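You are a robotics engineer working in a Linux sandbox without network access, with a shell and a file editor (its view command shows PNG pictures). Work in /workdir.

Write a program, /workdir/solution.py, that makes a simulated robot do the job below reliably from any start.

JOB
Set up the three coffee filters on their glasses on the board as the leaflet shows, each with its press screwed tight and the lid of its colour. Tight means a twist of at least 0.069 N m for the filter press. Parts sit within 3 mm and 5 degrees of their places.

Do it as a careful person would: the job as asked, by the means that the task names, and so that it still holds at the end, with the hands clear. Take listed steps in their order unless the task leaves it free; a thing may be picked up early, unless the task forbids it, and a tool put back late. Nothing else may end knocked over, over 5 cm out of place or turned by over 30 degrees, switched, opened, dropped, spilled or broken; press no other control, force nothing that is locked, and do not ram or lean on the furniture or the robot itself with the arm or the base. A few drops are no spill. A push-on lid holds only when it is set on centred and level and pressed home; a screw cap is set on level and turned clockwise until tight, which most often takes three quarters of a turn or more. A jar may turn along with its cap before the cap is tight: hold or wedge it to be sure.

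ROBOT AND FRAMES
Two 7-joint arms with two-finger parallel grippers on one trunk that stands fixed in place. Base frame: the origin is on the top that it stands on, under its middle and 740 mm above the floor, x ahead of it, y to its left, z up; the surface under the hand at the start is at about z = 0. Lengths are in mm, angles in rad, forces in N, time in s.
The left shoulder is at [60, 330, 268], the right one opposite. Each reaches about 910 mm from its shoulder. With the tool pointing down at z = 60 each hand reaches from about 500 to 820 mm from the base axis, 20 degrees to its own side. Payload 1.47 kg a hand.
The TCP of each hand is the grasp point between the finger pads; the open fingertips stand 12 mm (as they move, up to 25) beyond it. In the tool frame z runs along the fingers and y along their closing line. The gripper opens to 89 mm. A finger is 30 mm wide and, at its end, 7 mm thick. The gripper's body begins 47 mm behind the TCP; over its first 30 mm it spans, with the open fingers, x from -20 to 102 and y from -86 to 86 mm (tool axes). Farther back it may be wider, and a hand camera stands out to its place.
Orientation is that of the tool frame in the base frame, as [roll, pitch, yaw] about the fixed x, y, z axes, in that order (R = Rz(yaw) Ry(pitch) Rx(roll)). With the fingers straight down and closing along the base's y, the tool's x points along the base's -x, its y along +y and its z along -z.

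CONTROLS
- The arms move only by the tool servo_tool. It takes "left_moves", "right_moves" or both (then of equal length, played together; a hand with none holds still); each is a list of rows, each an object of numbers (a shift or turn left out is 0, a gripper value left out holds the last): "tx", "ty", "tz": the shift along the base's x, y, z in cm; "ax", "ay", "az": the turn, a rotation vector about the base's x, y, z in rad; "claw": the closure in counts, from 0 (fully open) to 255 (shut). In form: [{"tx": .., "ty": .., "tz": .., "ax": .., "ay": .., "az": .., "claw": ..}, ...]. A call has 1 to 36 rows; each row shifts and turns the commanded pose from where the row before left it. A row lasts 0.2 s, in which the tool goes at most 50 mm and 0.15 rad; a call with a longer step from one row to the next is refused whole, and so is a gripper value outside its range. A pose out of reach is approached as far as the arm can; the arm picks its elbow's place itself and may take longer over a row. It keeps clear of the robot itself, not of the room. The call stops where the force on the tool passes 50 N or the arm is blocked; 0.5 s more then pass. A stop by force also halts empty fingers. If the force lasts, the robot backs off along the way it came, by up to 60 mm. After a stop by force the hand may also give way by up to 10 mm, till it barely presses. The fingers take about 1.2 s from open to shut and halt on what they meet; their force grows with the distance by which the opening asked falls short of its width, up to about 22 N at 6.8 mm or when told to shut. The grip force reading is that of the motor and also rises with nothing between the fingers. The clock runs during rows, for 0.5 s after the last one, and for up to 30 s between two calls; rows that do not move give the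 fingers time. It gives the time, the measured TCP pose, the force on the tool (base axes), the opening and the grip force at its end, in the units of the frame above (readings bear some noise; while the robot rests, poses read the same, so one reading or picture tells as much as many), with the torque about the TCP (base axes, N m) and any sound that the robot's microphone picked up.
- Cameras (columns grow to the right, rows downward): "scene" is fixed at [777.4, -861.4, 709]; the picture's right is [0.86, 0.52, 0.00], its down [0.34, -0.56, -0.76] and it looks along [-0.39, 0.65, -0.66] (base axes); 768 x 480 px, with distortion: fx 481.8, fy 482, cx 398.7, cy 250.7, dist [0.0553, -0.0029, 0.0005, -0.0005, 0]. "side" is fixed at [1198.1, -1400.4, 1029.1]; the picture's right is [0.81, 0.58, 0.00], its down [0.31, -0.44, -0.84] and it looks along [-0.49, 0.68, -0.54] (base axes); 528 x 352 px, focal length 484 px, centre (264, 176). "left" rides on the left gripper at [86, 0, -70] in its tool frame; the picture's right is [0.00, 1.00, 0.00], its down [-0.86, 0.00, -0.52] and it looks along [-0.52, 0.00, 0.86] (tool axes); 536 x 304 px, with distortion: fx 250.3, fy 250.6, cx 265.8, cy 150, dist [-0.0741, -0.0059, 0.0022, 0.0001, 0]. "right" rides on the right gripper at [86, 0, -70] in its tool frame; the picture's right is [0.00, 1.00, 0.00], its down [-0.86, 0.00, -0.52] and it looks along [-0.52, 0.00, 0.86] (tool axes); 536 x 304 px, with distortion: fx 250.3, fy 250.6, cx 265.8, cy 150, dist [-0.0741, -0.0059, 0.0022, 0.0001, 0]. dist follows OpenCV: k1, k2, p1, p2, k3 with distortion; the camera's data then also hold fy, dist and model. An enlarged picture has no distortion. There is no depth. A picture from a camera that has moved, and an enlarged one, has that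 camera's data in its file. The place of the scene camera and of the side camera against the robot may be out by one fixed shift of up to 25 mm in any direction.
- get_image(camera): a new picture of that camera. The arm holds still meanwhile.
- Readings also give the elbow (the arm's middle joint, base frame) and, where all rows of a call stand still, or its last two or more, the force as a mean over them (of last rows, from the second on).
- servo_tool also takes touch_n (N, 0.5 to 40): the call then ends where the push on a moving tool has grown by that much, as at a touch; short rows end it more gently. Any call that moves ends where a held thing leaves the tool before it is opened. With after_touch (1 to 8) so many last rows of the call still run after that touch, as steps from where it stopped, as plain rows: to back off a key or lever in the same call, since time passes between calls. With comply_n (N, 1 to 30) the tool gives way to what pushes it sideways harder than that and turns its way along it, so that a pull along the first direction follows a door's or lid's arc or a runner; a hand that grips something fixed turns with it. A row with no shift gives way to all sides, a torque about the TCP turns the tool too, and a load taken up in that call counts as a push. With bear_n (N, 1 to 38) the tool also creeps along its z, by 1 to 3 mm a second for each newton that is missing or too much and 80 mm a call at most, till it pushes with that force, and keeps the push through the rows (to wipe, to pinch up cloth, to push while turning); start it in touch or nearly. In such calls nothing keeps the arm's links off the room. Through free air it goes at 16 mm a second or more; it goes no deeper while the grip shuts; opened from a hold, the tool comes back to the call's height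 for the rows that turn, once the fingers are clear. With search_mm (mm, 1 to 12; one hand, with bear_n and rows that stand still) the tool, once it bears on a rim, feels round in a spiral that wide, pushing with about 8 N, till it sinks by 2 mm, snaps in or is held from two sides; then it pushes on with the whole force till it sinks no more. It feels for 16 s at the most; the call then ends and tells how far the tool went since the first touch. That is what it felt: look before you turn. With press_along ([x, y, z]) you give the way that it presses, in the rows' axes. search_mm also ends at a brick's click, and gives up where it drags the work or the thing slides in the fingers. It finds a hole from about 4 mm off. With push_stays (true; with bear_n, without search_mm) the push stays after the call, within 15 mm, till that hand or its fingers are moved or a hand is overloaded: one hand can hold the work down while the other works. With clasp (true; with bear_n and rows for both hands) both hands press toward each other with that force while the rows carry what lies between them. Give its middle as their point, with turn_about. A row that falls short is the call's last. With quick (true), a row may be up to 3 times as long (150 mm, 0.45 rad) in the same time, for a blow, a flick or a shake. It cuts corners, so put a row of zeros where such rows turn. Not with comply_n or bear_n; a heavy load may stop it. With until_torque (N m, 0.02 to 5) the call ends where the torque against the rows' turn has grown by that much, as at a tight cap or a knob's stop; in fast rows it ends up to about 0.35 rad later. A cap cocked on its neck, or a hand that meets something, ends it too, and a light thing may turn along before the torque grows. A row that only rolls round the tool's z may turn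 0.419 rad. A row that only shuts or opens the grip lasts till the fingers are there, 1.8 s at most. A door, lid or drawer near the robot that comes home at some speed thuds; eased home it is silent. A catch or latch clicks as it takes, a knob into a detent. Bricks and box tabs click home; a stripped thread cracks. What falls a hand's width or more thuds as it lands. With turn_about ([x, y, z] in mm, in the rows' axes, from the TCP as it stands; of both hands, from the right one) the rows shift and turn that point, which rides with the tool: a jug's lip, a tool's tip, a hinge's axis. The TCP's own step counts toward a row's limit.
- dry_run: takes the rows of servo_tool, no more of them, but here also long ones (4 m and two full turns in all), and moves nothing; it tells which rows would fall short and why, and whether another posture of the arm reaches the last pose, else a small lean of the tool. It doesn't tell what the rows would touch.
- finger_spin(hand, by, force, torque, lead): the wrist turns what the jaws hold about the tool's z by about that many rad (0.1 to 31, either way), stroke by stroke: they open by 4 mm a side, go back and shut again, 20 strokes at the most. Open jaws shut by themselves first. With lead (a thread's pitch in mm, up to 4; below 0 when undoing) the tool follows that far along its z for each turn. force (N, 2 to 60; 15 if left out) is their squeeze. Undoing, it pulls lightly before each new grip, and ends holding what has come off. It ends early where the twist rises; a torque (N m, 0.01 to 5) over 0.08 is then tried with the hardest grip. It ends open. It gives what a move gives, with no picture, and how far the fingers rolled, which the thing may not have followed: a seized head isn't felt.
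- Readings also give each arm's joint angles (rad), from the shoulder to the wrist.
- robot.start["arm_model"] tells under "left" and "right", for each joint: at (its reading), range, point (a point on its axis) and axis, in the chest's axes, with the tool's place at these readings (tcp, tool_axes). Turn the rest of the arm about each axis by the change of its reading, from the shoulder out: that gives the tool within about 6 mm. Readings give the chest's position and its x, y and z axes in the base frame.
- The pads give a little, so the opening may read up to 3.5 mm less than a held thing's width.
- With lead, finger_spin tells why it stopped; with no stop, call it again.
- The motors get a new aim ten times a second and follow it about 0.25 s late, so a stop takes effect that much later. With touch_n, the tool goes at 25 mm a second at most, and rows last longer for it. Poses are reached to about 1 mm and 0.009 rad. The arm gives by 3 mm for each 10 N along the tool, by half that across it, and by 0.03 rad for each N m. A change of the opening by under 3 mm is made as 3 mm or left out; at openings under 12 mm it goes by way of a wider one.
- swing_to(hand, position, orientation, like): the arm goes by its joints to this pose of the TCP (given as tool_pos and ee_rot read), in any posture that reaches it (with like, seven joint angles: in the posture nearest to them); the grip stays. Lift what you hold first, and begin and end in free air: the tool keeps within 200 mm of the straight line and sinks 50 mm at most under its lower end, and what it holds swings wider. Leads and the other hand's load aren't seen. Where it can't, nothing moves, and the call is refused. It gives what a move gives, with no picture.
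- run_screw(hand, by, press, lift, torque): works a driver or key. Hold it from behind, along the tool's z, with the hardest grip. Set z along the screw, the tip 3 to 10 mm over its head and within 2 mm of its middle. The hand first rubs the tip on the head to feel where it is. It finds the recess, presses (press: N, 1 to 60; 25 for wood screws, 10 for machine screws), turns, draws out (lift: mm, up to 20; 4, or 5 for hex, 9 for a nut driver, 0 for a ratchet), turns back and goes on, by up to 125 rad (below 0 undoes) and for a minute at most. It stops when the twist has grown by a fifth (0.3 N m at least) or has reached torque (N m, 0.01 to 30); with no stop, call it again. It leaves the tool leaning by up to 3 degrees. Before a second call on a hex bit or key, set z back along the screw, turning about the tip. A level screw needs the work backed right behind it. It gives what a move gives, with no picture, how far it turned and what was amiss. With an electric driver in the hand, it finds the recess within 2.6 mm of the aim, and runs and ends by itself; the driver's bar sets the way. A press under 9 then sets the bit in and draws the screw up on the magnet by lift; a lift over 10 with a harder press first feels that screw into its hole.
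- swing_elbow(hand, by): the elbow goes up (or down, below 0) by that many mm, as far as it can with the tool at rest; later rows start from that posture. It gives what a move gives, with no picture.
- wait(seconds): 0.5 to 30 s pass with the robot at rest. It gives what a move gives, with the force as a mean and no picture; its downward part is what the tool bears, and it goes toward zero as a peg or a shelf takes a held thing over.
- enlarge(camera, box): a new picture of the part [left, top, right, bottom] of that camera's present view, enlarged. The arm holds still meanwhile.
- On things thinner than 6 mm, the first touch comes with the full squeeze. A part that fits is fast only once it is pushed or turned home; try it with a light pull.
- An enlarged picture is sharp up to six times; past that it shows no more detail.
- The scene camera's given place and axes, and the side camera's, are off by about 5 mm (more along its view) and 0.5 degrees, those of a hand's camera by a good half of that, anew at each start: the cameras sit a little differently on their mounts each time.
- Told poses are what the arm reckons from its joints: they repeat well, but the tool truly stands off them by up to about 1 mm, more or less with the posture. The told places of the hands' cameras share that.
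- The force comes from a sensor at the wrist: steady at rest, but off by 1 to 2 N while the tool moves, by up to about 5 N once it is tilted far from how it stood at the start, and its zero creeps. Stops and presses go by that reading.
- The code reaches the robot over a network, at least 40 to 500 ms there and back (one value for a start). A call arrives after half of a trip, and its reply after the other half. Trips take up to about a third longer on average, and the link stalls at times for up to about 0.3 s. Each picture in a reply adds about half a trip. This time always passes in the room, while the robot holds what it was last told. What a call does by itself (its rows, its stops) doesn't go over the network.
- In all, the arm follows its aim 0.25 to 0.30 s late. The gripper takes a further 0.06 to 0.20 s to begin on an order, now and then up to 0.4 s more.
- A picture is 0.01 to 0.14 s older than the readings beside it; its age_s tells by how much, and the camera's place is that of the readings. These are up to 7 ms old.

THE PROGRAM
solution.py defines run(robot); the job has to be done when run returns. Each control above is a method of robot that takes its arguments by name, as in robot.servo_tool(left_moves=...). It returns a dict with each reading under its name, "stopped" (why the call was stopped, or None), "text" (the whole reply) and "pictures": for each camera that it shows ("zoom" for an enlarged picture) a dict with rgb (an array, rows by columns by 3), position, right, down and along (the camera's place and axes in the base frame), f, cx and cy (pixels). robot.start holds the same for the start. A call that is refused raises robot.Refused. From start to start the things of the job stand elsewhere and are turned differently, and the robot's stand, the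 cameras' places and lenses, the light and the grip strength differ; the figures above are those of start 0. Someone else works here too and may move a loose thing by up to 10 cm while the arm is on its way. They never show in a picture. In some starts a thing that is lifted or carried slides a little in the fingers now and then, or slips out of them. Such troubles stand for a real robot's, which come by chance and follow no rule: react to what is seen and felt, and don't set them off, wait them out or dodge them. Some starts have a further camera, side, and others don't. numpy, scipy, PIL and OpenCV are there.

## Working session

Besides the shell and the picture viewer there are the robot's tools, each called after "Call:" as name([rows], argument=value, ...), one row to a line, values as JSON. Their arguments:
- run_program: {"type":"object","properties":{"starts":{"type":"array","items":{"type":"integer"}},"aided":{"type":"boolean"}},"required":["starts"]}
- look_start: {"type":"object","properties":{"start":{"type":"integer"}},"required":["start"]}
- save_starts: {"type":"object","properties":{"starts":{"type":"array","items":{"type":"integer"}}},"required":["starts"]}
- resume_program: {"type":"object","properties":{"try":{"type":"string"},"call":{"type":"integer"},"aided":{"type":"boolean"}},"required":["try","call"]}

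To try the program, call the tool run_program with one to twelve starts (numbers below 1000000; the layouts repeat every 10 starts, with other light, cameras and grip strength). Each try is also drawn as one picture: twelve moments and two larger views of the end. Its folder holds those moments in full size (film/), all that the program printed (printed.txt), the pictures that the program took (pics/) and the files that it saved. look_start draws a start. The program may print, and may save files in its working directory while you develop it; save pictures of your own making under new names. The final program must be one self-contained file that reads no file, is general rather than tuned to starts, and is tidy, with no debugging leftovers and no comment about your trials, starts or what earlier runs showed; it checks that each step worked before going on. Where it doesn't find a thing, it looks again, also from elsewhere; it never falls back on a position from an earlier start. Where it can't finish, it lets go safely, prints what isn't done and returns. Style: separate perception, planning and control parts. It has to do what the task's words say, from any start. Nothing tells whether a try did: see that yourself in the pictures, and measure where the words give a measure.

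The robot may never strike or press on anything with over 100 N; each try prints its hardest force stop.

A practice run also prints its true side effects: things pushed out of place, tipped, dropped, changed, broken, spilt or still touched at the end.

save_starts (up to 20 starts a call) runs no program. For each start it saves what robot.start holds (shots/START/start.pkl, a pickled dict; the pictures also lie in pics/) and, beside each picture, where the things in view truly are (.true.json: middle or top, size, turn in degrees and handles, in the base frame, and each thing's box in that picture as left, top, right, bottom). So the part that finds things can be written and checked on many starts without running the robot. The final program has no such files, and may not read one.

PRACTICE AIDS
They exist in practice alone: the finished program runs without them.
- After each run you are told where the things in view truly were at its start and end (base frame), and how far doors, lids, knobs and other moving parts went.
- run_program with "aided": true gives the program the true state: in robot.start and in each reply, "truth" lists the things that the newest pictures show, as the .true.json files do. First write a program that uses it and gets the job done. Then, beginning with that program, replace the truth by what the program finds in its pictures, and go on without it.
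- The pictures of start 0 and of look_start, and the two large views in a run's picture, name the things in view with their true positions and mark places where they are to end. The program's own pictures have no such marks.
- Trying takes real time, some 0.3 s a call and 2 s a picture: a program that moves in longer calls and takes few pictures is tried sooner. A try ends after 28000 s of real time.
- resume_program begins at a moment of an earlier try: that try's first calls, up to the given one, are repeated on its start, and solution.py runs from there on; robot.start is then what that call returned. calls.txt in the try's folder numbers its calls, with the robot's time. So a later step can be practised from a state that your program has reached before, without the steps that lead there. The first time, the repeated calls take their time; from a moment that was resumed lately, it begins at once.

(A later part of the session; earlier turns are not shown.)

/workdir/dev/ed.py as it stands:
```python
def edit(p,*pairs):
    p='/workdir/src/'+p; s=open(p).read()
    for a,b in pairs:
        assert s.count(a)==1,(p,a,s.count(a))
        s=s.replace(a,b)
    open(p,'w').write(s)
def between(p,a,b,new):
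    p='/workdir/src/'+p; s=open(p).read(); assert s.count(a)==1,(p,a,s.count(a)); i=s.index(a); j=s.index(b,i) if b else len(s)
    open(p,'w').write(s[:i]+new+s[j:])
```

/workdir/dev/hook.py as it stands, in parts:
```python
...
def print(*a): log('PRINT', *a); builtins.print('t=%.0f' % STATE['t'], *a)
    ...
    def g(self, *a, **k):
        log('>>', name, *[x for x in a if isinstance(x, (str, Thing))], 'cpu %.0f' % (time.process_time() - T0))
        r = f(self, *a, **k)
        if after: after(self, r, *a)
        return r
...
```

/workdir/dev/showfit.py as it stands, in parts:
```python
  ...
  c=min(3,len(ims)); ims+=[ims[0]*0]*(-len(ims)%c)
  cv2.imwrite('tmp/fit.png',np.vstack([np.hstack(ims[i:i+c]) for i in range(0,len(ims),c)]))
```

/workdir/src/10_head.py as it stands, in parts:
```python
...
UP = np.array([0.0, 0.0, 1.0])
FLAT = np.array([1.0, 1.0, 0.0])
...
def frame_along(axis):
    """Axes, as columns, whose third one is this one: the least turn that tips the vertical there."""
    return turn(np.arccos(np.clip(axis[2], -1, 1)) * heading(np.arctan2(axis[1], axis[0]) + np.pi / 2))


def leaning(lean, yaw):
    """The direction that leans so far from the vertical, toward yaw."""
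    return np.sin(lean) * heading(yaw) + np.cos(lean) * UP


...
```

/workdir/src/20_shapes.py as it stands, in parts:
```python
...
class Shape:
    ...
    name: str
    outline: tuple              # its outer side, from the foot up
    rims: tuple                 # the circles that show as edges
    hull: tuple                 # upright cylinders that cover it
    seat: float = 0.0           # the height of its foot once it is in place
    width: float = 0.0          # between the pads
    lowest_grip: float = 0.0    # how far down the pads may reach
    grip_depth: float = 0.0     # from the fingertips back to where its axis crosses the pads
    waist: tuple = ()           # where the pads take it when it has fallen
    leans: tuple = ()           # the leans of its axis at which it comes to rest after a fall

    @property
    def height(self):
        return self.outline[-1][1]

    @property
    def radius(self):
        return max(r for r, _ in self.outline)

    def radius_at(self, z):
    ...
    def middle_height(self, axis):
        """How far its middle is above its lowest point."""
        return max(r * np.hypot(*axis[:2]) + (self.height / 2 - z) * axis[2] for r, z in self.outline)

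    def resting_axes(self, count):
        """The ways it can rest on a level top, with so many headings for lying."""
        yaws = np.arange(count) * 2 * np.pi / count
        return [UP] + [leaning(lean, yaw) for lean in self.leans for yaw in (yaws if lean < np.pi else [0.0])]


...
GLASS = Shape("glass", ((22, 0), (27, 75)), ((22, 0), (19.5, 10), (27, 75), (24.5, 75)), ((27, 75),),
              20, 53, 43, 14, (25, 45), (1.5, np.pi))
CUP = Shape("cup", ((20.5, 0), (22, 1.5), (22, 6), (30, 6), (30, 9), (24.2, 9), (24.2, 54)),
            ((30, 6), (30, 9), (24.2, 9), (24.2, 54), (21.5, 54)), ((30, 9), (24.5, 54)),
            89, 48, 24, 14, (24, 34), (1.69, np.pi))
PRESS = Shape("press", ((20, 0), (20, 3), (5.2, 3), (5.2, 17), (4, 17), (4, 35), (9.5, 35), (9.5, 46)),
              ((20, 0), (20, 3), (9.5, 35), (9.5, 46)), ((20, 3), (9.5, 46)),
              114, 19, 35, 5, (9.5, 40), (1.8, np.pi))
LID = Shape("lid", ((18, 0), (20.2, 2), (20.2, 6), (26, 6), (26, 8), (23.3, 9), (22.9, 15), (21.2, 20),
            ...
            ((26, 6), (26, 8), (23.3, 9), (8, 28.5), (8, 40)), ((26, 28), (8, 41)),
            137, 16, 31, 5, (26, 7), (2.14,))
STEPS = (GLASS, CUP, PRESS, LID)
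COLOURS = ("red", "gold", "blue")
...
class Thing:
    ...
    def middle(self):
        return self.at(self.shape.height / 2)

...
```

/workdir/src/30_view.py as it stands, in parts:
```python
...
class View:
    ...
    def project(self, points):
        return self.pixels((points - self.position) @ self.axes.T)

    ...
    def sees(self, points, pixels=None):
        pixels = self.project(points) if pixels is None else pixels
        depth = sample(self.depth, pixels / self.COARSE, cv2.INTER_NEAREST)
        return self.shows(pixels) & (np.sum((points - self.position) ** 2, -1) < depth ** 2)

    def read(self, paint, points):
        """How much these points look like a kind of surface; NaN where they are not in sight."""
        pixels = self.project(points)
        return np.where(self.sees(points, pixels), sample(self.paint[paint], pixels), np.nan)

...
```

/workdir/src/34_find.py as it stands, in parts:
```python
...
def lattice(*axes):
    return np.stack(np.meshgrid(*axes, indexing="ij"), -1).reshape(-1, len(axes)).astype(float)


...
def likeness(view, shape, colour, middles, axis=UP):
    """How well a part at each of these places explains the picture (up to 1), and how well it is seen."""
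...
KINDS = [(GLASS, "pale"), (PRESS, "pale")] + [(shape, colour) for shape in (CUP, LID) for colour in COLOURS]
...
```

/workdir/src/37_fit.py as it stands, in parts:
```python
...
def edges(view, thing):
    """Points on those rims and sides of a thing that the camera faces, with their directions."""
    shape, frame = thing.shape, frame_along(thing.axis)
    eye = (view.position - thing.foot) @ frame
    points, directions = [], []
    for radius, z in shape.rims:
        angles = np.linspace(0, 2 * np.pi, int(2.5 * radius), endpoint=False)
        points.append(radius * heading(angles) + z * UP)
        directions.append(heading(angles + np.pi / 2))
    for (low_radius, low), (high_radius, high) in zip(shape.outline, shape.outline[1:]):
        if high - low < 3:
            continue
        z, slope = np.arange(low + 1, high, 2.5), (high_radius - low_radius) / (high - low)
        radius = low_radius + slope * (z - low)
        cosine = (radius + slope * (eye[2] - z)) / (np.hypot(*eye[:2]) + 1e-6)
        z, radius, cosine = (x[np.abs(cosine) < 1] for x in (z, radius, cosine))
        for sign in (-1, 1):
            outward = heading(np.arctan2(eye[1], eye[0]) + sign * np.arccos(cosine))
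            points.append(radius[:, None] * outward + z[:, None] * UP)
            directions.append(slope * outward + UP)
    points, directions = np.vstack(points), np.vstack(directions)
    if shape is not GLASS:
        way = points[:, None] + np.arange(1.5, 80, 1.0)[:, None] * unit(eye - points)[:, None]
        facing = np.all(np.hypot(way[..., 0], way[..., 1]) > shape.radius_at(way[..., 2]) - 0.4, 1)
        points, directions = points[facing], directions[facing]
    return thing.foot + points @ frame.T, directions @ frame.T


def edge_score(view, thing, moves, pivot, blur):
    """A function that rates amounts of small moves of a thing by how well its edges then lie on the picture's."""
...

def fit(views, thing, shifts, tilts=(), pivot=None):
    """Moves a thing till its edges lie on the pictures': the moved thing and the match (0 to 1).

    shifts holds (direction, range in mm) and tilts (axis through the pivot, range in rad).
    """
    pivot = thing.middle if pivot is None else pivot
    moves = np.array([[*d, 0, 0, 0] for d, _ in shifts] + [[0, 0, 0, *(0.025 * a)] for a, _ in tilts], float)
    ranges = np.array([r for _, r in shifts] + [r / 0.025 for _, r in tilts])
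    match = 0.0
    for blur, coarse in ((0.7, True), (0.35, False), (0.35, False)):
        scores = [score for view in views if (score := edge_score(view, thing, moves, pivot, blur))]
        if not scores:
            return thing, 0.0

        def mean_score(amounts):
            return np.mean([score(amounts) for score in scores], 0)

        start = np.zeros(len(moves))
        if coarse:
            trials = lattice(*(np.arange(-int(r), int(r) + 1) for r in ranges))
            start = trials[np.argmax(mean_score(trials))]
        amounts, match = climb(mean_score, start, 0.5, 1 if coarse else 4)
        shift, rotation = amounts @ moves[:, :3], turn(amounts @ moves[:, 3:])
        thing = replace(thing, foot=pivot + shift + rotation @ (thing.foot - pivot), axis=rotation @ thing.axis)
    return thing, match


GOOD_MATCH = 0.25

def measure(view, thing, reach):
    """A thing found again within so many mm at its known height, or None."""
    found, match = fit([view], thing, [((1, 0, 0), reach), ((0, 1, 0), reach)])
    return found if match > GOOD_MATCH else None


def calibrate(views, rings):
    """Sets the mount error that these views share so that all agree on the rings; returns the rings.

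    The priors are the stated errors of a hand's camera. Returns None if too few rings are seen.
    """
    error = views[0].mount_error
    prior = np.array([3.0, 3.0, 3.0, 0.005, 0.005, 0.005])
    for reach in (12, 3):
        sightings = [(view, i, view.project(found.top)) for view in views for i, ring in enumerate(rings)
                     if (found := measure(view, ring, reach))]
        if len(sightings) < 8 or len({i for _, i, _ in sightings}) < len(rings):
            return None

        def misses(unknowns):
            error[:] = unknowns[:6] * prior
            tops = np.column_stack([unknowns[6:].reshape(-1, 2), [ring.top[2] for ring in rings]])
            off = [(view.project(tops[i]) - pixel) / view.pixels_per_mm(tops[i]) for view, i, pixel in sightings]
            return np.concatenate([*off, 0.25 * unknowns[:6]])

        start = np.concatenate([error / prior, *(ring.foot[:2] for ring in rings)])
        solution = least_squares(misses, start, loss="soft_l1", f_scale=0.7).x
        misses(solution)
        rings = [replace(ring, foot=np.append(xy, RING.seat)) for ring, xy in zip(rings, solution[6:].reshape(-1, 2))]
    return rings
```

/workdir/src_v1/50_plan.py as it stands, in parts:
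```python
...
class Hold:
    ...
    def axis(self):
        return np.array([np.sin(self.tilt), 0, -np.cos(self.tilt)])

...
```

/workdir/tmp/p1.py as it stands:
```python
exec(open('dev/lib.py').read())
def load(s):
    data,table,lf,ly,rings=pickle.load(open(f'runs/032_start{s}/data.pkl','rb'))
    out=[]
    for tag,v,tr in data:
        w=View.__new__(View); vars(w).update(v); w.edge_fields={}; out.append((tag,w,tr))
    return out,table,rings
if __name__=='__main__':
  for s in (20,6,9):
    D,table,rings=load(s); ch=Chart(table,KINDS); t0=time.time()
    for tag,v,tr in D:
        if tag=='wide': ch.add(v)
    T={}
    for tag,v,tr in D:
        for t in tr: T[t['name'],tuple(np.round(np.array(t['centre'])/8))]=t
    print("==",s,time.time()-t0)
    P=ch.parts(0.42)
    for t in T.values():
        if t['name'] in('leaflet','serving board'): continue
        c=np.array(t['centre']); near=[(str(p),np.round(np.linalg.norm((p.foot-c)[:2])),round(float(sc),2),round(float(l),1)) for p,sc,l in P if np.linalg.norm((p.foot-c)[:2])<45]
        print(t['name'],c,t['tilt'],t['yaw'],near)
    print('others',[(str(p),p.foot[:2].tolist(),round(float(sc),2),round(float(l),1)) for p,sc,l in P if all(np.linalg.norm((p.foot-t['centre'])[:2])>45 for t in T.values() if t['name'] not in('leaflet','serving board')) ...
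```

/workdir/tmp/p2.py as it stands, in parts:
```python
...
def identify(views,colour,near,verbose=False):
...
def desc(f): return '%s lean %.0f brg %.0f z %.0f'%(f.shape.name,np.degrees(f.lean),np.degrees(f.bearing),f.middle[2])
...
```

```bash
cd /workdir && sed -i 's/^if 1:/if not globals().get("NO"):/' tmp/p2.py && cat > tmp/p3.py <<'EOF'
NO=1; exec(open('tmp/p2.py').read())
def draw(v,th,txt=''):
    im=v.rgb[...,::-1].copy(); P,_=edges(v,th); P=P[::2]
    for p,s in zip(v.project(P),v.sees(P)): cv2.circle(im,tuple(np.round(p*8).astype(int)),8,(255,0,255) if s else (90,90,90),-1,cv2.LINE_AA,3)
    cv2.putText(im,txt,(5,15),0,.5,(0,255,255),1); h,w=im.shape[:2]; return cv2.resize(im[:,max(0,w//2-h*2//3):w//2+h*2//3],(440,330))
ims=[]
for s in (20,6):
    D,table,rings=load(s); G={}
    for tag,v,tr in D:
        if tag!='wide': G.setdefault(id(tag),(tag,[]))[1].append(v)
    for t,views in G.values():
        if 'glass' not in t['name']: continue
        c=np.array(t['centre'],float)
        out=identify(views[:3],'pale',c); out.sort(key=lambda o:-o[0]-o[2]*0.5); b=out[0][3]
        print(out[0][:3],desc(b),b.middle-c,[(round(o[0],2),desc(o[3])) for o in out if o[3].axis@b.axis<.9][:1])
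        ims+=[draw(v,b) for v in views]
cv2.imwrite('tmp/fit.png',np.vstack([np.hstack(ims[i:i+3]) for i in range(0,len(ims),3)]))
EOF
python3 tmp/p3.py | sed 's/np.float[0-9]*//g'
```

```text
((0.33003045334083686), (0.8763703795579764), (0.8709539562463762)) glass lean 86 brg -171 z 25 [-0.18  0.69  0.6 ] [((0.14), 'glass lean 86 brg 0 z 25')]
((0.26459399018804447), (0.670058851975661), (0.7794128711407)) glass lean 86 brg 72 z 25 [0.01 0.88 0.6 ] [((0.1), 'glass lean 86 brg -112 z 25')]
((0.26321153483492216), (0.863596432025616), (0.8655064702033997)) glass lean 86 brg 102 z 25 [-2.06 -0.11  0.6 ] [((0.22), 'glass lean 86 brg -81 z 25')]
((0.3069686501635654), (0.8166586961883765), (0.8365620869856615)) glass lean 86 brg 47 z 25 [0.13 1.19 0.6 ] [((0.13), 'glass lean 86 brg -127 z 25')]
```

View /workdir/tmp/fit.png

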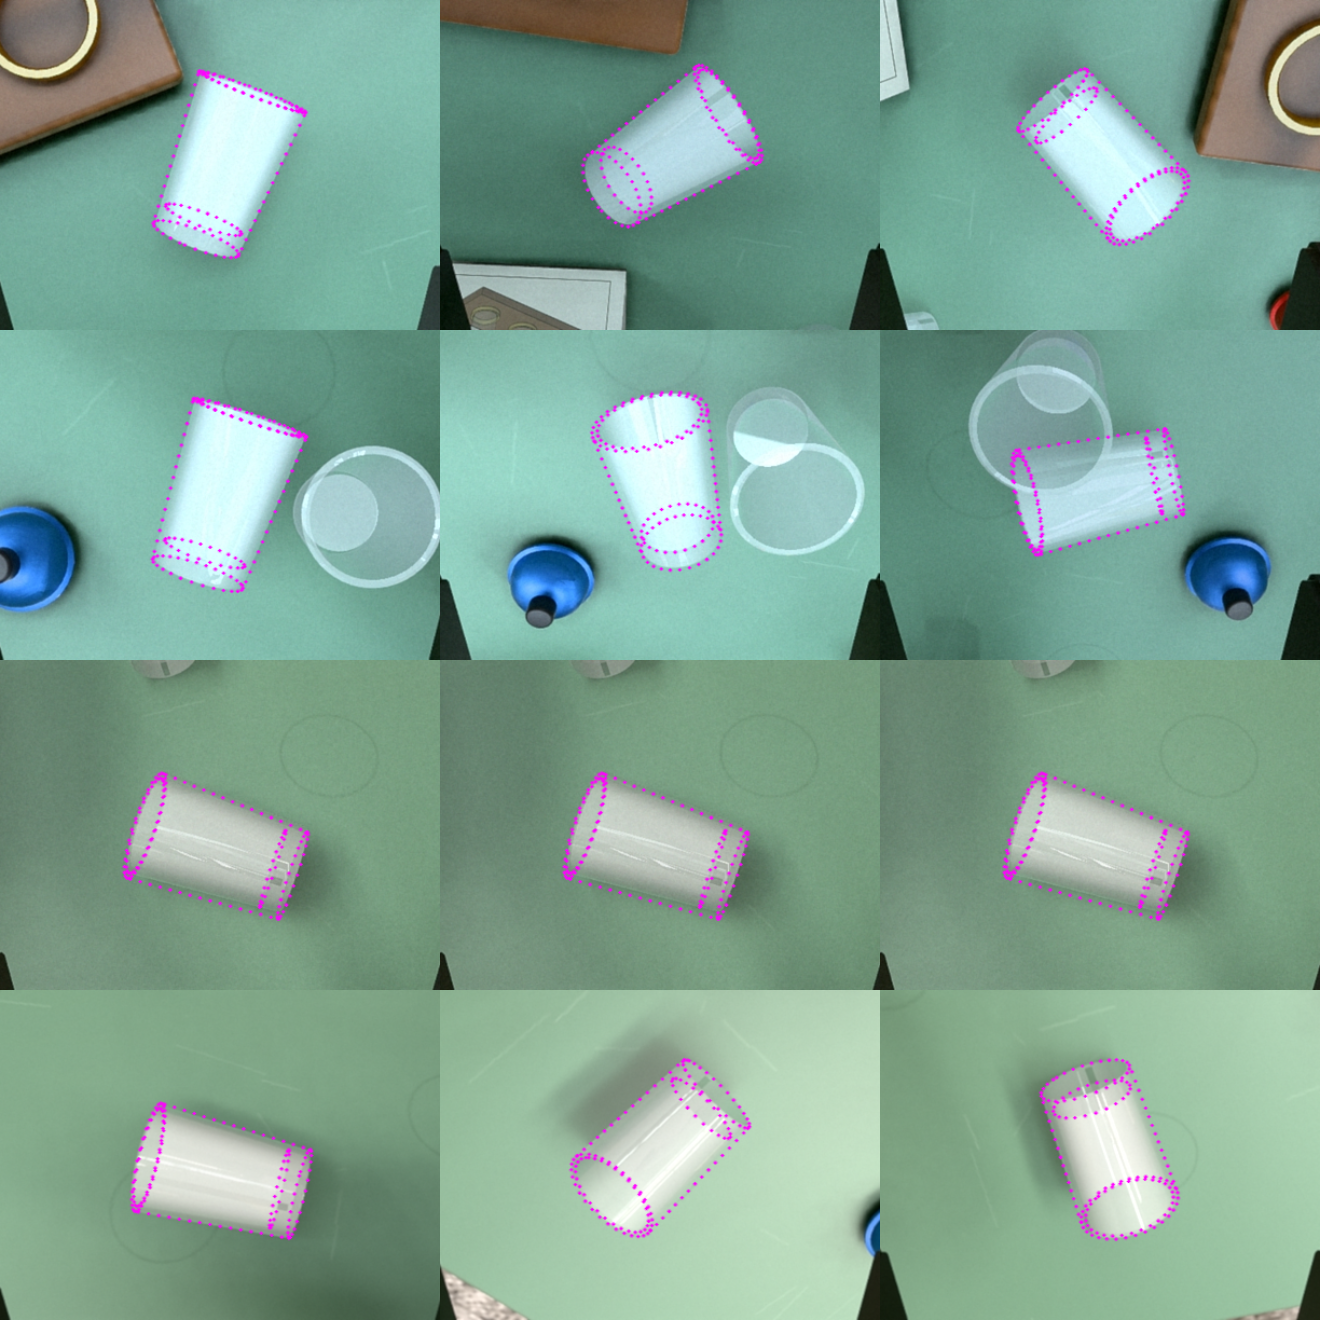

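```bash
cd /workdir && for s in 8 9; do grep -n -B7 -A5 "left the tool" runs/026_start$s/out.txt | grep -v "chart\|fit" | cut -c1-170 | head -34; echo; done; grep -h -B3 SLID runs/02[56]*/out.txt | cut -c1-170
```

```text
184-181 246.6    l servo  [368.6 -53.2  47.2] F [-0.1 -0.1 -0.2] Tz 0.00 gap 48.4  
187-183 248.0    l servo  [368.6 -53.4  59.4] F [-0.3  0.  -1.1] Tz 0.00 gap 48.4  
188-184 249.4    l servo  [368.5 -53.5 129.2] F [ 0.2 -0.1 -1. ] Tz -0.01 gap 48.4  
189-184 249.4 took blue cup left tilt 0 merit 21
190-184 249.4 >> put cpu 23
191:185 250.9    l swing  [379.3   2.9 165. ] F [3.9 0.8 2.3] Tz 0.01 gap 14.0 stopped (left hand): the held thing left the tool; the commanded pose is now the measured o
192:185 250.9 PRINT Setback: the left arm was stopped: stopped (left hand): the held thing left the tool; the commanded pose is now the measured one
193-185 250.9 >> let_go cpu 23
194-186 252.4    l servo  [374.6  -0.5 161.7] F [-0.1  0.1 -0.3] Tz 0.00 gap 30.0  
195-187 255.3    l servo {'touch_n': 8} [369.1  -4.  218.8] F [ 0.  -0.2 -0.5] Tz -0.02 gap 30.0  
196-187 255.3 >> find_parts cpu 23

162-168 233.0    r servo  [ 457.7 -596.3   48. ] F [0.8 0.4 0.3] Tz -0.01 gap 48.2  
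165-170 234.4    r servo  [ 457.3 -596.1   59.6] F [ 0.8  0.4 -0.2] Tz 0.01 gap 48.2  
166-171 235.9    r servo  [ 457.  -596.2  129.6] F [ 0.9  0.3 -0.3] Tz 0.01 gap 48.2  
167-171 235.9 took gold cup right tilt 0 merit 20
168-171 235.9 >> put cpu 20
169:172 237.6    r swing  [ 469.9 -532.   152.1] F [1.9 1.1 0.4] Tz -0.01 gap 7.2 stopped (right hand): the held thing left the tool; the commanded pose is now the measur
170:172 237.6 PRINT Setback: the right arm was stopped: stopped (right hand): the held thing left the tool; the commanded pose is now the measured one
171-172 237.6 >> let_go cpu 20
172-173 239.1    r servo  [ 468.4 -535.7  150.9] F [0.7 0.7 0.1] Tz -0.01 gap 29.9  
173-174 242.1    r servo {'touch_n': 8} [ 465.9 -539.2  210. ] F [ 0.7  0.5 -0.1] Tz -0.01 gap 29.9  
174-174 242.1 >> find_parts cpu 20
--
196-194 272.1    r servo  [ 439.1 -570.7   84.5] F [0.5 0.3 0.2] Tz -0.04 gap 64.8  
197-195 274.5    r servo {'touch_n': 5} [ 446.4 -576.1   50.8] F [0.4 0.4 0. ] Tz -0.03 gap 64.8  
199-197 276.8    r servo  [ 446.5 -576.1   50.9] F [0.5 0.6 0.5] Tz -0.04 gap 47.9  
202-199 278.3    r servo  [ 446.4 -576.2   62.9] F [ 0.5  0.5 -0.3] Tz -0.04 gap 47.9  
203:200 279.8    r servo  [ 446.6 -575.7  132.6] F [ 0.4  0.3 -0.1] Tz -0.03 gap 20.5 stopped in row 4 (right hand): the held thing left the tool; the commanded pose is n
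204:200 279.8 PRINT Setback: the right hand did not arrive: stopped in row 4 (right hand): the held thing left the tool; the commanded pose is now the measured one
205-200 279.8 >> let_go cpu 24
206-201 281.2    r servo  [ 446.5 -575.7  132.7] F [0.4 0.3 0. ] Tz -0.03 gap 29.9  
207-202 284.4    r servo {'touch_n': 8} [ 439.5 -570.6  191.9] F [0.4 0.3 0.2] Tz -0.03 gap 29.9  
208-202 284.4 >> find_parts cpu 24

 69 105.1    r swing  [516.2 -30.2 148.5] F [ 0.1  0.  -1.3] Tz -0.02 gap 51.8  
 70 106.3 >> present_hold cpu 10
 71 106.3 fit HELD glass moved [0.  1.4 2.7] tilt 1.9 match 0.48 err [ 0.8 -2.3 -0.3] tilt 2
 71 106.3 SLID [ 2.   0.  -2.3] -1.7904931097838162
--
523 697.9    l swing  [293.2  33.4 251.8] F [-0.7  0.3 -1. ] Tz -0.02 gap 18.9  
524 698.9 >> present_hold cpu 34
525 698.9 fit HELD press moved [-1.1  1.3 -0.3] tilt 0.0 match 0.56 err [-1.   1.5 -2. ] tilt 0
525 698.9 SLID [-1.3  0.   1.1] -3.312412253100068
--
 96 146.0    r swing  [369.6 -26.  187.4] F [ 0.3 -0.1 -1. ] Tz 0.00 gap 52.8  
 97 147.3 >> present_hold cpu 11
 98 147.3 fit HELD glass moved [-0.4  0.1 -2.7] tilt 0.0 match 0.55 err [-2.7  0.2 -3.7] tilt 0
 98 147.3 SLID [-0.5  0.   2.7] -1.0742958658702915
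--
120 180.4    r swing  [311.6 -48.3 187.5] F [ 0.2 -0.1 -0.9] Tz 0.00 gap 52.8  
121 181.8 >> present_hold cpu 13
122 181.8 fit HELD glass moved [ 0.1  0.5 -2.5] tilt 0.3 match 0.51 err [-0.5  1.1 -4.1] tilt 1
122 181.8 SLID [-0.5  0.   2.5] -0.9847712103810964
--
458 752.9    l swing  [425.5 -36.2 255.4] F [ 1.2 -0.1 -0.8] Tz 0.03 gap 15.7  
459 754.2 >> present_hold cpu 35
460 754.2 fit HELD lid moved [0.4 0.3 0.1] tilt 1.1 match 0.75 err [-0.7 -0.7  0.8] tilt 0
460 754.2 SLID [0.5 0.  0.1] -2.417165698208155
--
511 825.6    l swing  [388.1 -18.5 266.7] F [0.2 0.6 2.1] Tz 0.04 gap 15.0  
512 826.9 >> present_hold cpu 38
513 826.9 fit HELD lid moved [-0.   0.1 -1.9] tilt 0.9 match 0.83 err [-0.   0.5 -2.4] tilt 0
513 826.9 SLID [-1.   0.   1.7] -0.3580986219567696
--
195 310.6 >> present_hold cpu 51
196 310.6 fit HELD cup moved [ 1.2  2.  -2.9] tilt 3.6 match 0.25 err [-0.1 -1.8 16.8] tilt 1
196 310.6 fit HELD cup moved [  0.4   0.5 -20.1] tilt 0.0 match 0.75 err [-0.  -1.7 -0.4] tilt 1
196 310.6 SLID [ 0.7  0.  20.1] -0.7161972439135335
--
218 342.2    r swing  [498.9  56.  237.2] F [-0.1 -0.6 -0.6] Tz -0.02 gap 18.7  
219 343.4 >> present_hold cpu 54
220 343.4 fit HELD press moved [-0.3 -1.4  1.7] tilt 0.0 match 0.66 err [ 0.3  1.8 -1.5] tilt 0
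220 343.4 SLID [ 0.9  0.  -1.9] 0.5371479329351481
--
416 583.5    r swing  [ 395.5 -258.   254.4] F [ 0.  -0.1 -0.4] Tz -0.03 gap 15.6  
417 584.5 >> present_hold cpu 33
418 584.5 fit HELD lid moved [ 0.3 -0.3 -2.1] tilt 0.7 match 0.76 err [-1.5  0.9 -0.7] tilt 0
418 584.5 SLID [0.4 0.  2.1] -0.26857396646757165
--
465 639.4    r swing  [ 248. -116.  265.] F [ 0.6 -0.1 -0.5] Tz -0.04 gap 15.2  
466 640.4 >> present_hold cpu 38
467 640.4 fit HELD lid moved [-0.2  0.  -5. ] tilt 1.5 match 0.80 err [-0.7  1.3 -0.1] tilt 0
467 640.4 SLID [-1.4  0.   4.8] -0.35809862195676323
--
384 524.8 >> present_hold cpu 41
385 524.8 fit HELD press moved [ 0.2  0.2 -1.6] tilt 0.4 match 0.52 err [ 2.3  0.9 -7.3] tilt 1
385 524.8 fit HELD press moved [ 0.1 -0.1  0.3] tilt 6.5 match 0.48 err [-0.4  1.8 -5.5] tilt 1
385 524.8 SLID [-0.9  0.   1.3] -0.5371479329351481
--
393 557.8    l swing  [371.2 122.7 249.6] F [0.7 0.6 1.2] Tz -0.02 gap 18.7  
394 558.9 >> present_hold cpu 47
395 558.9 fit HELD press moved [-0.2  0.2  0.7] tilt 2.9 match 0.61 err [-1.2 -0.   1.8] tilt 0
395 558.9 SLID [ 0.6  0.  -0.4] 2.2381163872297782
--
495 706.5    l swing  [420.7  57.1 261.7] F [-0.2  0.   0. ] Tz 0.00 gap 15.6  
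496 707.7 >> present_hold cpu 52
497 707.7 fit HELD lid moved [-1.7 -1.   0.2] tilt 3.7 match 0.72 err [-1.5  0.1  1. ] tilt 0
497 707.7 SLID [ 1.9  0.  -0.2] -5.729577951308236
--
503 716.1    l servo  [421.2  57.4 261.7] F [-0.7 -0.2 -0.5] Tz -0.01 gap 15.6  
503 716.1 >> present_hold cpu 52
504 716.1 fit HELD lid moved [-1.9 -1.1 -0.2] tilt 1.0 match 0.69 err [-0.7 -0.2  1.1] tilt 5
504 716.1 SLID [ 2.2  0.  -0. ] -6.714349161689339
--
124 192.7    l swing  [209.8 251.7 190.9] F [ 0.3 -0.1 -1.4] Tz 0.01 gap 52.8  
125 194.0 >> present_hold cpu 18
126 194.0 fit HELD glass moved [-1.2  0.4 -1.6] tilt 0.0 match 0.45 err [-2.3 -0.3 -3.3] tilt 0
126 194.0 SLID [-0.8  0.   1.8] -0.8057218994027284
--
147 226.6    l swing  [370.2 361.2 199.4] F [ 0.1  0.1 -0.3] Tz 0.03 gap 47.7  
148 227.8 >> present_hold cpu 21
149 227.8 fit HELD cup moved [-1.5  5.2 -0.9] tilt 1.0 match 0.71 err [ 0.3  2.6 -2.5] tilt 0
149 227.8 SLID [-5.   0.   2.3] 2.0590670762513965
--
430 686.1    l swing  [195.3 256.5 251.2] F [ 0.2  0.  -0.2] Tz 0.01 gap 18.9  
431 687.4 >> present_hold cpu 55
432 687.4 fit HELD press moved [ 1.1 -0.5  1. ] tilt 0.3 match 0.52 err [-1.7  0.6 -2.2] tilt 0
432 687.4 SLID [ 0.9  0.  -1.3] -0.26857396646756765
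--
501 801.2    l swing  [330.7 345.  253.9] F [0.1 0.1 0.1] Tz 0.02 gap 15.6  
502 802.5 >> present_hold cpu 58
503 802.5 fit HELD lid moved [1.  0.  0.3] tilt 3.3 match 0.69 err [ 0.6 -0.2 -1.4] tilt 0
503 802.5 SLID [ 1.   0.  -0.3] -3.222887597610878
--
526 833.4    l swing  [305.5 254.3 262.1] F [ 0.2  0.1 -0.2] Tz 0.01 gap 15.6  
527 834.6 >> present_hold cpu 60
528 834.6 fit HELD lid moved [-0.1  0.2 -0.6] tilt 0.8 match 0.72 err [ 1.  -0.2 -2.5] tilt 0
528 834.6 SLID [0.3 0.  0.6] -2.1485917317405923
--
549 865.5    l swing  [224.1 289.8 262. ] F [0.3 0.1 0. ] Tz 0.02 gap 15.6  
550 866.7 >> present_hold cpu 62
551 866.7 fit HELD lid moved [-0.4 -1.3 -0. ] tilt 4.0 match 0.72 err [ 1.1  0.8 -1.7] tilt 0
551 866.7 SLID [1.4 0.  0. ] -5.01338070739471
--
557 876.2    l servo  [224.2 289.6 262.5] F [0.2 0.5 0.1] Tz 0.03 gap 15.6  
557 876.2 >> present_hold cpu 62
558 876.2 fit HELD lid moved [ 0.1 -0.   0.1] tilt 3.3 match 0.69 err [ 1.2  0.2 -1.9] tilt 7
558 876.2 SLID [ 0.   0.  -0.1] -2.77526432016493
--
110 154.9 >> present_hold cpu 22
111 154.9 fit HELD glass moved [-0.4 -2.1  2.5] tilt 0.8 match 0.46 err [ 0.3 -2.  -3.3] tilt 2
111 154.9 fit HELD glass moved [-0.5 -2.6  3.1] tilt 3.1 match 0.45 err [ 0.  -0.9 -2.7] tilt 2
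111 154.9 SLID [-2.1  0.  -2.5] 1.0742958658702932
--
194 261.3    l swing  [352.2 128.5 221.7] F [-0.2 -0.7 -0.7] Tz 0.00 gap 47.5  
195 262.5 >> present_hold cpu 29
196 262.5 fit HELD cup moved [0.1 0.5 2.8] tilt 1.2 match 0.66 err [-0.7 -0.7 -2.8] tilt 2
196 262.5 SLID [ 1.3  0.  -2.6] -2.327641042718972
```

```bash
cd /workdir && cat > tmp/e.py <<'EOF'
import sys; sys.path.insert(0,'dev')
from ed import *
edit('20_shapes.py',
("    waist: tuple = ()           # where the pads take it when it has fallen\n","    waists: tuple = ()          # heights at which the pads can take it when it has fallen\n"),
("    leans: tuple = ()           # the leans of its axis at which it comes to rest after a fall\n",
 "    leans: tuple = ()           # the leans of its axis at which it comes to rest after a fall\n    safe_lean: float = 0.0      # let go at this lean, it still rocks back onto its foot\n"),
('(25, 45), (1.5, np.pi))','(45,), (1.5, np.pi), 0.25)'),
('(24, 34), (1.69, np.pi))','(35, 7.5), (1.69, np.pi), 0.42)'),
('(9.5, 40), (1.8, np.pi))','(40, 1.5), (1.8, np.pi), 0.45)'),
('(26, 7), (2.14,))','(7, 35), (2.14,), 0.55)'))
edit('37_fit.py',
('    if shape is not GLASS:\n','    if shape is not GLASS or thing.lean > 0.8:\n'),
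('def fit(views, thing, shifts, tilts=(), pivot=None):','def fit(views, thing, shifts, tilts=(), pivot=None, grain=1.0):'),
('''    shifts holds (direction, range in mm) and tilts (axis through the pivot, range in rad).
''','''    shifts holds (direction, range in mm) and tilts (axis through the pivot, range in rad);
    the search goes in steps of about grain mm.
'''),
('''    moves = np.array([[*d, 0, 0, 0] for d, _ in shifts] + [[0, 0, 0, *(0.025 * a)] for a, _ in tilts], float)
    ranges = np.array([r for _, r in shifts] + [r / 0.025 for _, r in tilts])
''','''    moves = grain * np.array([[*d, 0, 0, 0] for d, _ in shifts] + [[0, 0, 0, *(0.025 * a)] for a, _ in tilts])
    ranges = np.array([r for _, r in shifts] + [r / 0.025 for _, r in tilts]) / grain + 1e-6
'''),
('edge_score(view, thing, moves, pivot, blur))]','edge_score(view, thing, moves, pivot, blur * grain))]'))
between('37_fit.py','def measure','def calibrate','''def slide_fit(views, thing, reach):
    """A fit in which the thing only slides and turns on what it rests on."""
    turning = [(UP, 0.15)] if np.hypot(*thing.axis[:2]) > 0.1 else []
    return fit(views, thing, [((1, 0, 0), reach), ((0, 1, 0), reach)], turning)


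def free_fit(views, thing, grains=(1.0,)):
    """A fit in which the thing may also rise and tip."""
    match = 0.0
    for grain in grains:
        tipping = [(axis, 0.075 * grain) for axis in frame_along(thing.axis).T[:2]]
        thing, match = fit(views, thing, [(axis, 2 * grain) for axis in np.eye(3)], tipping, grain=grain)
    return thing, match


def measure(view, thing, reach):
    """A thing found again within so many mm at its known height, or None."""
    found, match = slide_fit([view], thing, reach)
    return found if match > GOOD_MATCH else None


def identify(views, kinds, near, level=None):
    """The part of one of these kinds whose middle is near this point, however it lies; or None.

    Given the level of a top, the ways to rest on that are tried first.
    """
    def seen_likeness(shape, colour, middles, axis):
        scores, shares = np.stack([likeness(view, shape, colour, middles, axis) for view in views], 1)
        return (scores * shares).sum(0) / (shares.sum(0) + 0.25)

    def best_fit(poses, fitting):
        guesses = []
        for shape, colour, axis, middles in poses:
            scores = seen_likeness(shape, colour, middles, axis)
            guesses.append((scores.max(), Thing.about(shape, colour, middles[scores.argmax()], axis)))
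        fits = [(*fitting(guess), score) for score, guess in sorted(guesses, key=lambda g: -g[0])[:20] if score > 0.3]
        return max(fits, key=lambda found: found[1] + 0.3 * found[2], default=(None, 0.0, 0.0))[:2]

    part, match = None, 0.0
    if level is not None:
        about = near * FLAT + lattice(*[np.arange(-20, 21, 4)] * 2, (level,))
        part, match = best_fit([(shape, colour, axis, about + shape.middle_height(axis) * UP) for shape, colour in kinds
                                for axis in shape.resting_axes(24)], lambda guess: slide_fit(views, guess, 4))
    if match < 0.4:
        about = near + lattice(*[np.arange(-21, 22, 6)] * 3)
        axes = [leaning(np.arccos(1 - i / 45), 2.4 * i) for i in range(91)]
        leant, its_match = best_fit([(shape, colour, axis, about) for shape, colour in kinds for axis in axes],
                                    lambda guess: free_fit(views, guess, (2.5, 1.0)))
        if its_match > match + 0.08:
            part, match = leant, its_match
    return part if match > GOOD_MATCH else None


''')
EOF
python3 tmp/e.py
cat > tmp/p2.py <<'EOF'
__name__='x'; exec(open('tmp/p1.py').read())
def desc(f): return '%s lean %.0f brg %.0f z %.0f'%(f.shape.name,np.degrees(f.lean),np.degrees(f.bearing),f.middle[2])
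rng=np.random.default_rng(0)
for s in (20,6):
    D,table,rings=load(s); G={}
    for tag,v,tr in D:
        if tag!='wide': G.setdefault(id(tag),(tag,[]))[1].append(v)
    for t,views in G.values():
        w=t['name'].split(); col=w[0] if w[0] in COLOURS else 'pale'; c=np.array(t['centre'],float); o=''
        for level in (0,None):
            t0=time.time(); b=identify(views[:2],[k for k in KINDS if k[1]==col],c+rng.uniform(-8,8,3),level)
            o+=' | %s %s m %.2f t %.1f'%(desc(b),(b.middle-c).round(1),fit(views[:2],b,[(UP,0)])[1],time.time()-t0) if b else ' | None'
        print('%-16s %3d'%(t['name'],t['tilt']),o,flush=True)
EOF
python3 tmp/p2.py
```

```text
small glass       86  | glass lean 86 brg -171 z 25 [-0.3  0.9  0.6] m 0.56 t 1.5 | glass lean 86 brg -171 z 23 [-0.1  1.3 -1.1] m 0.58 t 13.6
red filter lid     0  | lid lean 0 brg 0 z 20 [ 0.8  1.4 -0.5] m 0.67 t 1.2 | lid lean 169 brg -116 z -8 [ -0.3  -0.4 -28.9] m 0.77 t 10.6
small glass       86  | glass lean 86 brg 72 z 25 [0.  1.1 0.6] m 0.48 t 0.8 | glass lean 88 brg 71 z 21 [-0.2  0.4 -3. ] m 0.51 t 10.7
gold filter cup  180  | cup lean 180 brg 0 z 27 [-0.5  1.5  0. ] m 0.76 t 1.2 | cup lean 180 brg -179 z 26 [-0.4  1.4 -0.9] m 0.78 t 13.2
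gold filter lid  123  | lid lean 123 brg 31 z 18 [1.  2.  0.8] m 0.41 t 0.8 | lid lean 152 brg 24 z -3 [ -3.3  -4.7 -20.5] m 0.44 t 8.4
blue filter cup   96  | cup lean 97 brg -70 z 28 [-0.5  1.9  0.6] m 0.66 t 1.1 | cup lean 96 brg -70 z 26 [-0.5  1.5 -0.5] m 0.68 t 12.2
filter press     103  | press lean 103 brg 76 z 15 [-0.2  1.4  0.9] m 0.46 t 0.8 | press lean 18 brg 22 z 21 [-33.4  -6.6   6.9] m 0.47 t 9.1
filter press     180  | press lean 180 brg 0 z 23 [-1.1  0.6  0. ] m 0.53 t 0.7 | press lean 177 brg 56 z 21 [-0.   2.4 -1.9] m 0.59 t 8.7
red filter cup    97  | cup lean 97 brg 16 z 28 [-0.2  1.4  0.6] m 0.48 t 1.1 | cup lean 97 brg 16 z 26 [-0.5  2.5 -1.3] m 0.52 t 12.1
red filter lid   123  | lid lean 123 brg -75 z 18 [1.5 0.7 0.8] m 0.55 t 0.8 | lid lean 122 brg -74 z 17 [ 1.4  0.9 -0.5] m 0.56 t 7.0
small glass       86  | glass lean 86 brg 103 z 25 [0.8 0.7 0.6] m 0.43 t 0.9 | glass lean 89 brg 102 z 15 [ 3.3  3.2 -9. ] m 0.45 t 10.4
gold filter cup    0  | cup lean 0 brg 0 z 27 [0.8 1.5 0. ] m 0.75 t 1.8 | cup lean 0 brg -6 z 27 [0.8 1.5 0.3] m 0.75 t 16.4
gold filter lid  123  | lid lean 123 brg -29 z 18 [0.6 0.8 0.8] m 0.46 t 1.0 | lid lean 123 brg -28 z 16 [ 0.1  0.9 -1.2] m 0.49 t 13.4
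small glass       86  | glass lean 86 brg 47 z 25 [-0.   1.3  0.6] m 0.54 t 1.0 | glass lean 86 brg 47 z 23 [ 0.3  1.3 -0.8] m 0.56 t 8.7
blue filter cup    0  | cup lean 0 brg 0 z 27 [0.4 1.7 0. ] m 0.67 t 1.1 | cup lean 0 brg -151 z 26 [ 0.7  1.7 -0.8] m 0.68 t 9.9
blue filter lid    0  | lid lean 0 brg 0 z 20 [ 0.2  1.7 -0.5] m 0.72 t 1.0 | lid lean 1 brg 16 z 20 [ 0.3  1.9 -0.9] m 0.73 t 11.8
filter press       0  | press lean 0 brg 0 z 23 [0.5 0.6 0. ] m 0.51 t 0.7 | press lean 0 brg 2 z 23 [ 0.6  0.6 -0. ] m 0.51 t 7.8
```

```bash
cd /workdir && wc -l src/*.py && grep -n "def " src/37_fit.py
```

```text
   62 src/10_head.py
  120 src/20_shapes.py
  142 src/30_view.py
  190 src/34_find.py
  158 src/37_fit.py
  316 src/40_kin.py
  349 src/50_plan.py
  168 src/60_hand.py
  232 src/70_cell.py
  252 src/80_job.py
 1989 total
5:def edges(view, thing):
33:def edge_score(view, thing, moves, pivot, blur):
49:def fit(views, thing, shifts, tilts=(), pivot=None, grain=1.0):
64:        def mean_score(amounts):
80:def slide_fit(views, thing, reach):
86:def free_fit(views, thing, grains=(1.0,)):
95:def measure(view, thing, reach):
101:def identify(views, kinds, near, level=None):
106:    def seen_likeness(shape, colour, middles, axis):
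110:    def best_fit(poses, fitting):
133:def calibrate(views, rings):
146:        def misses(unknowns):
```

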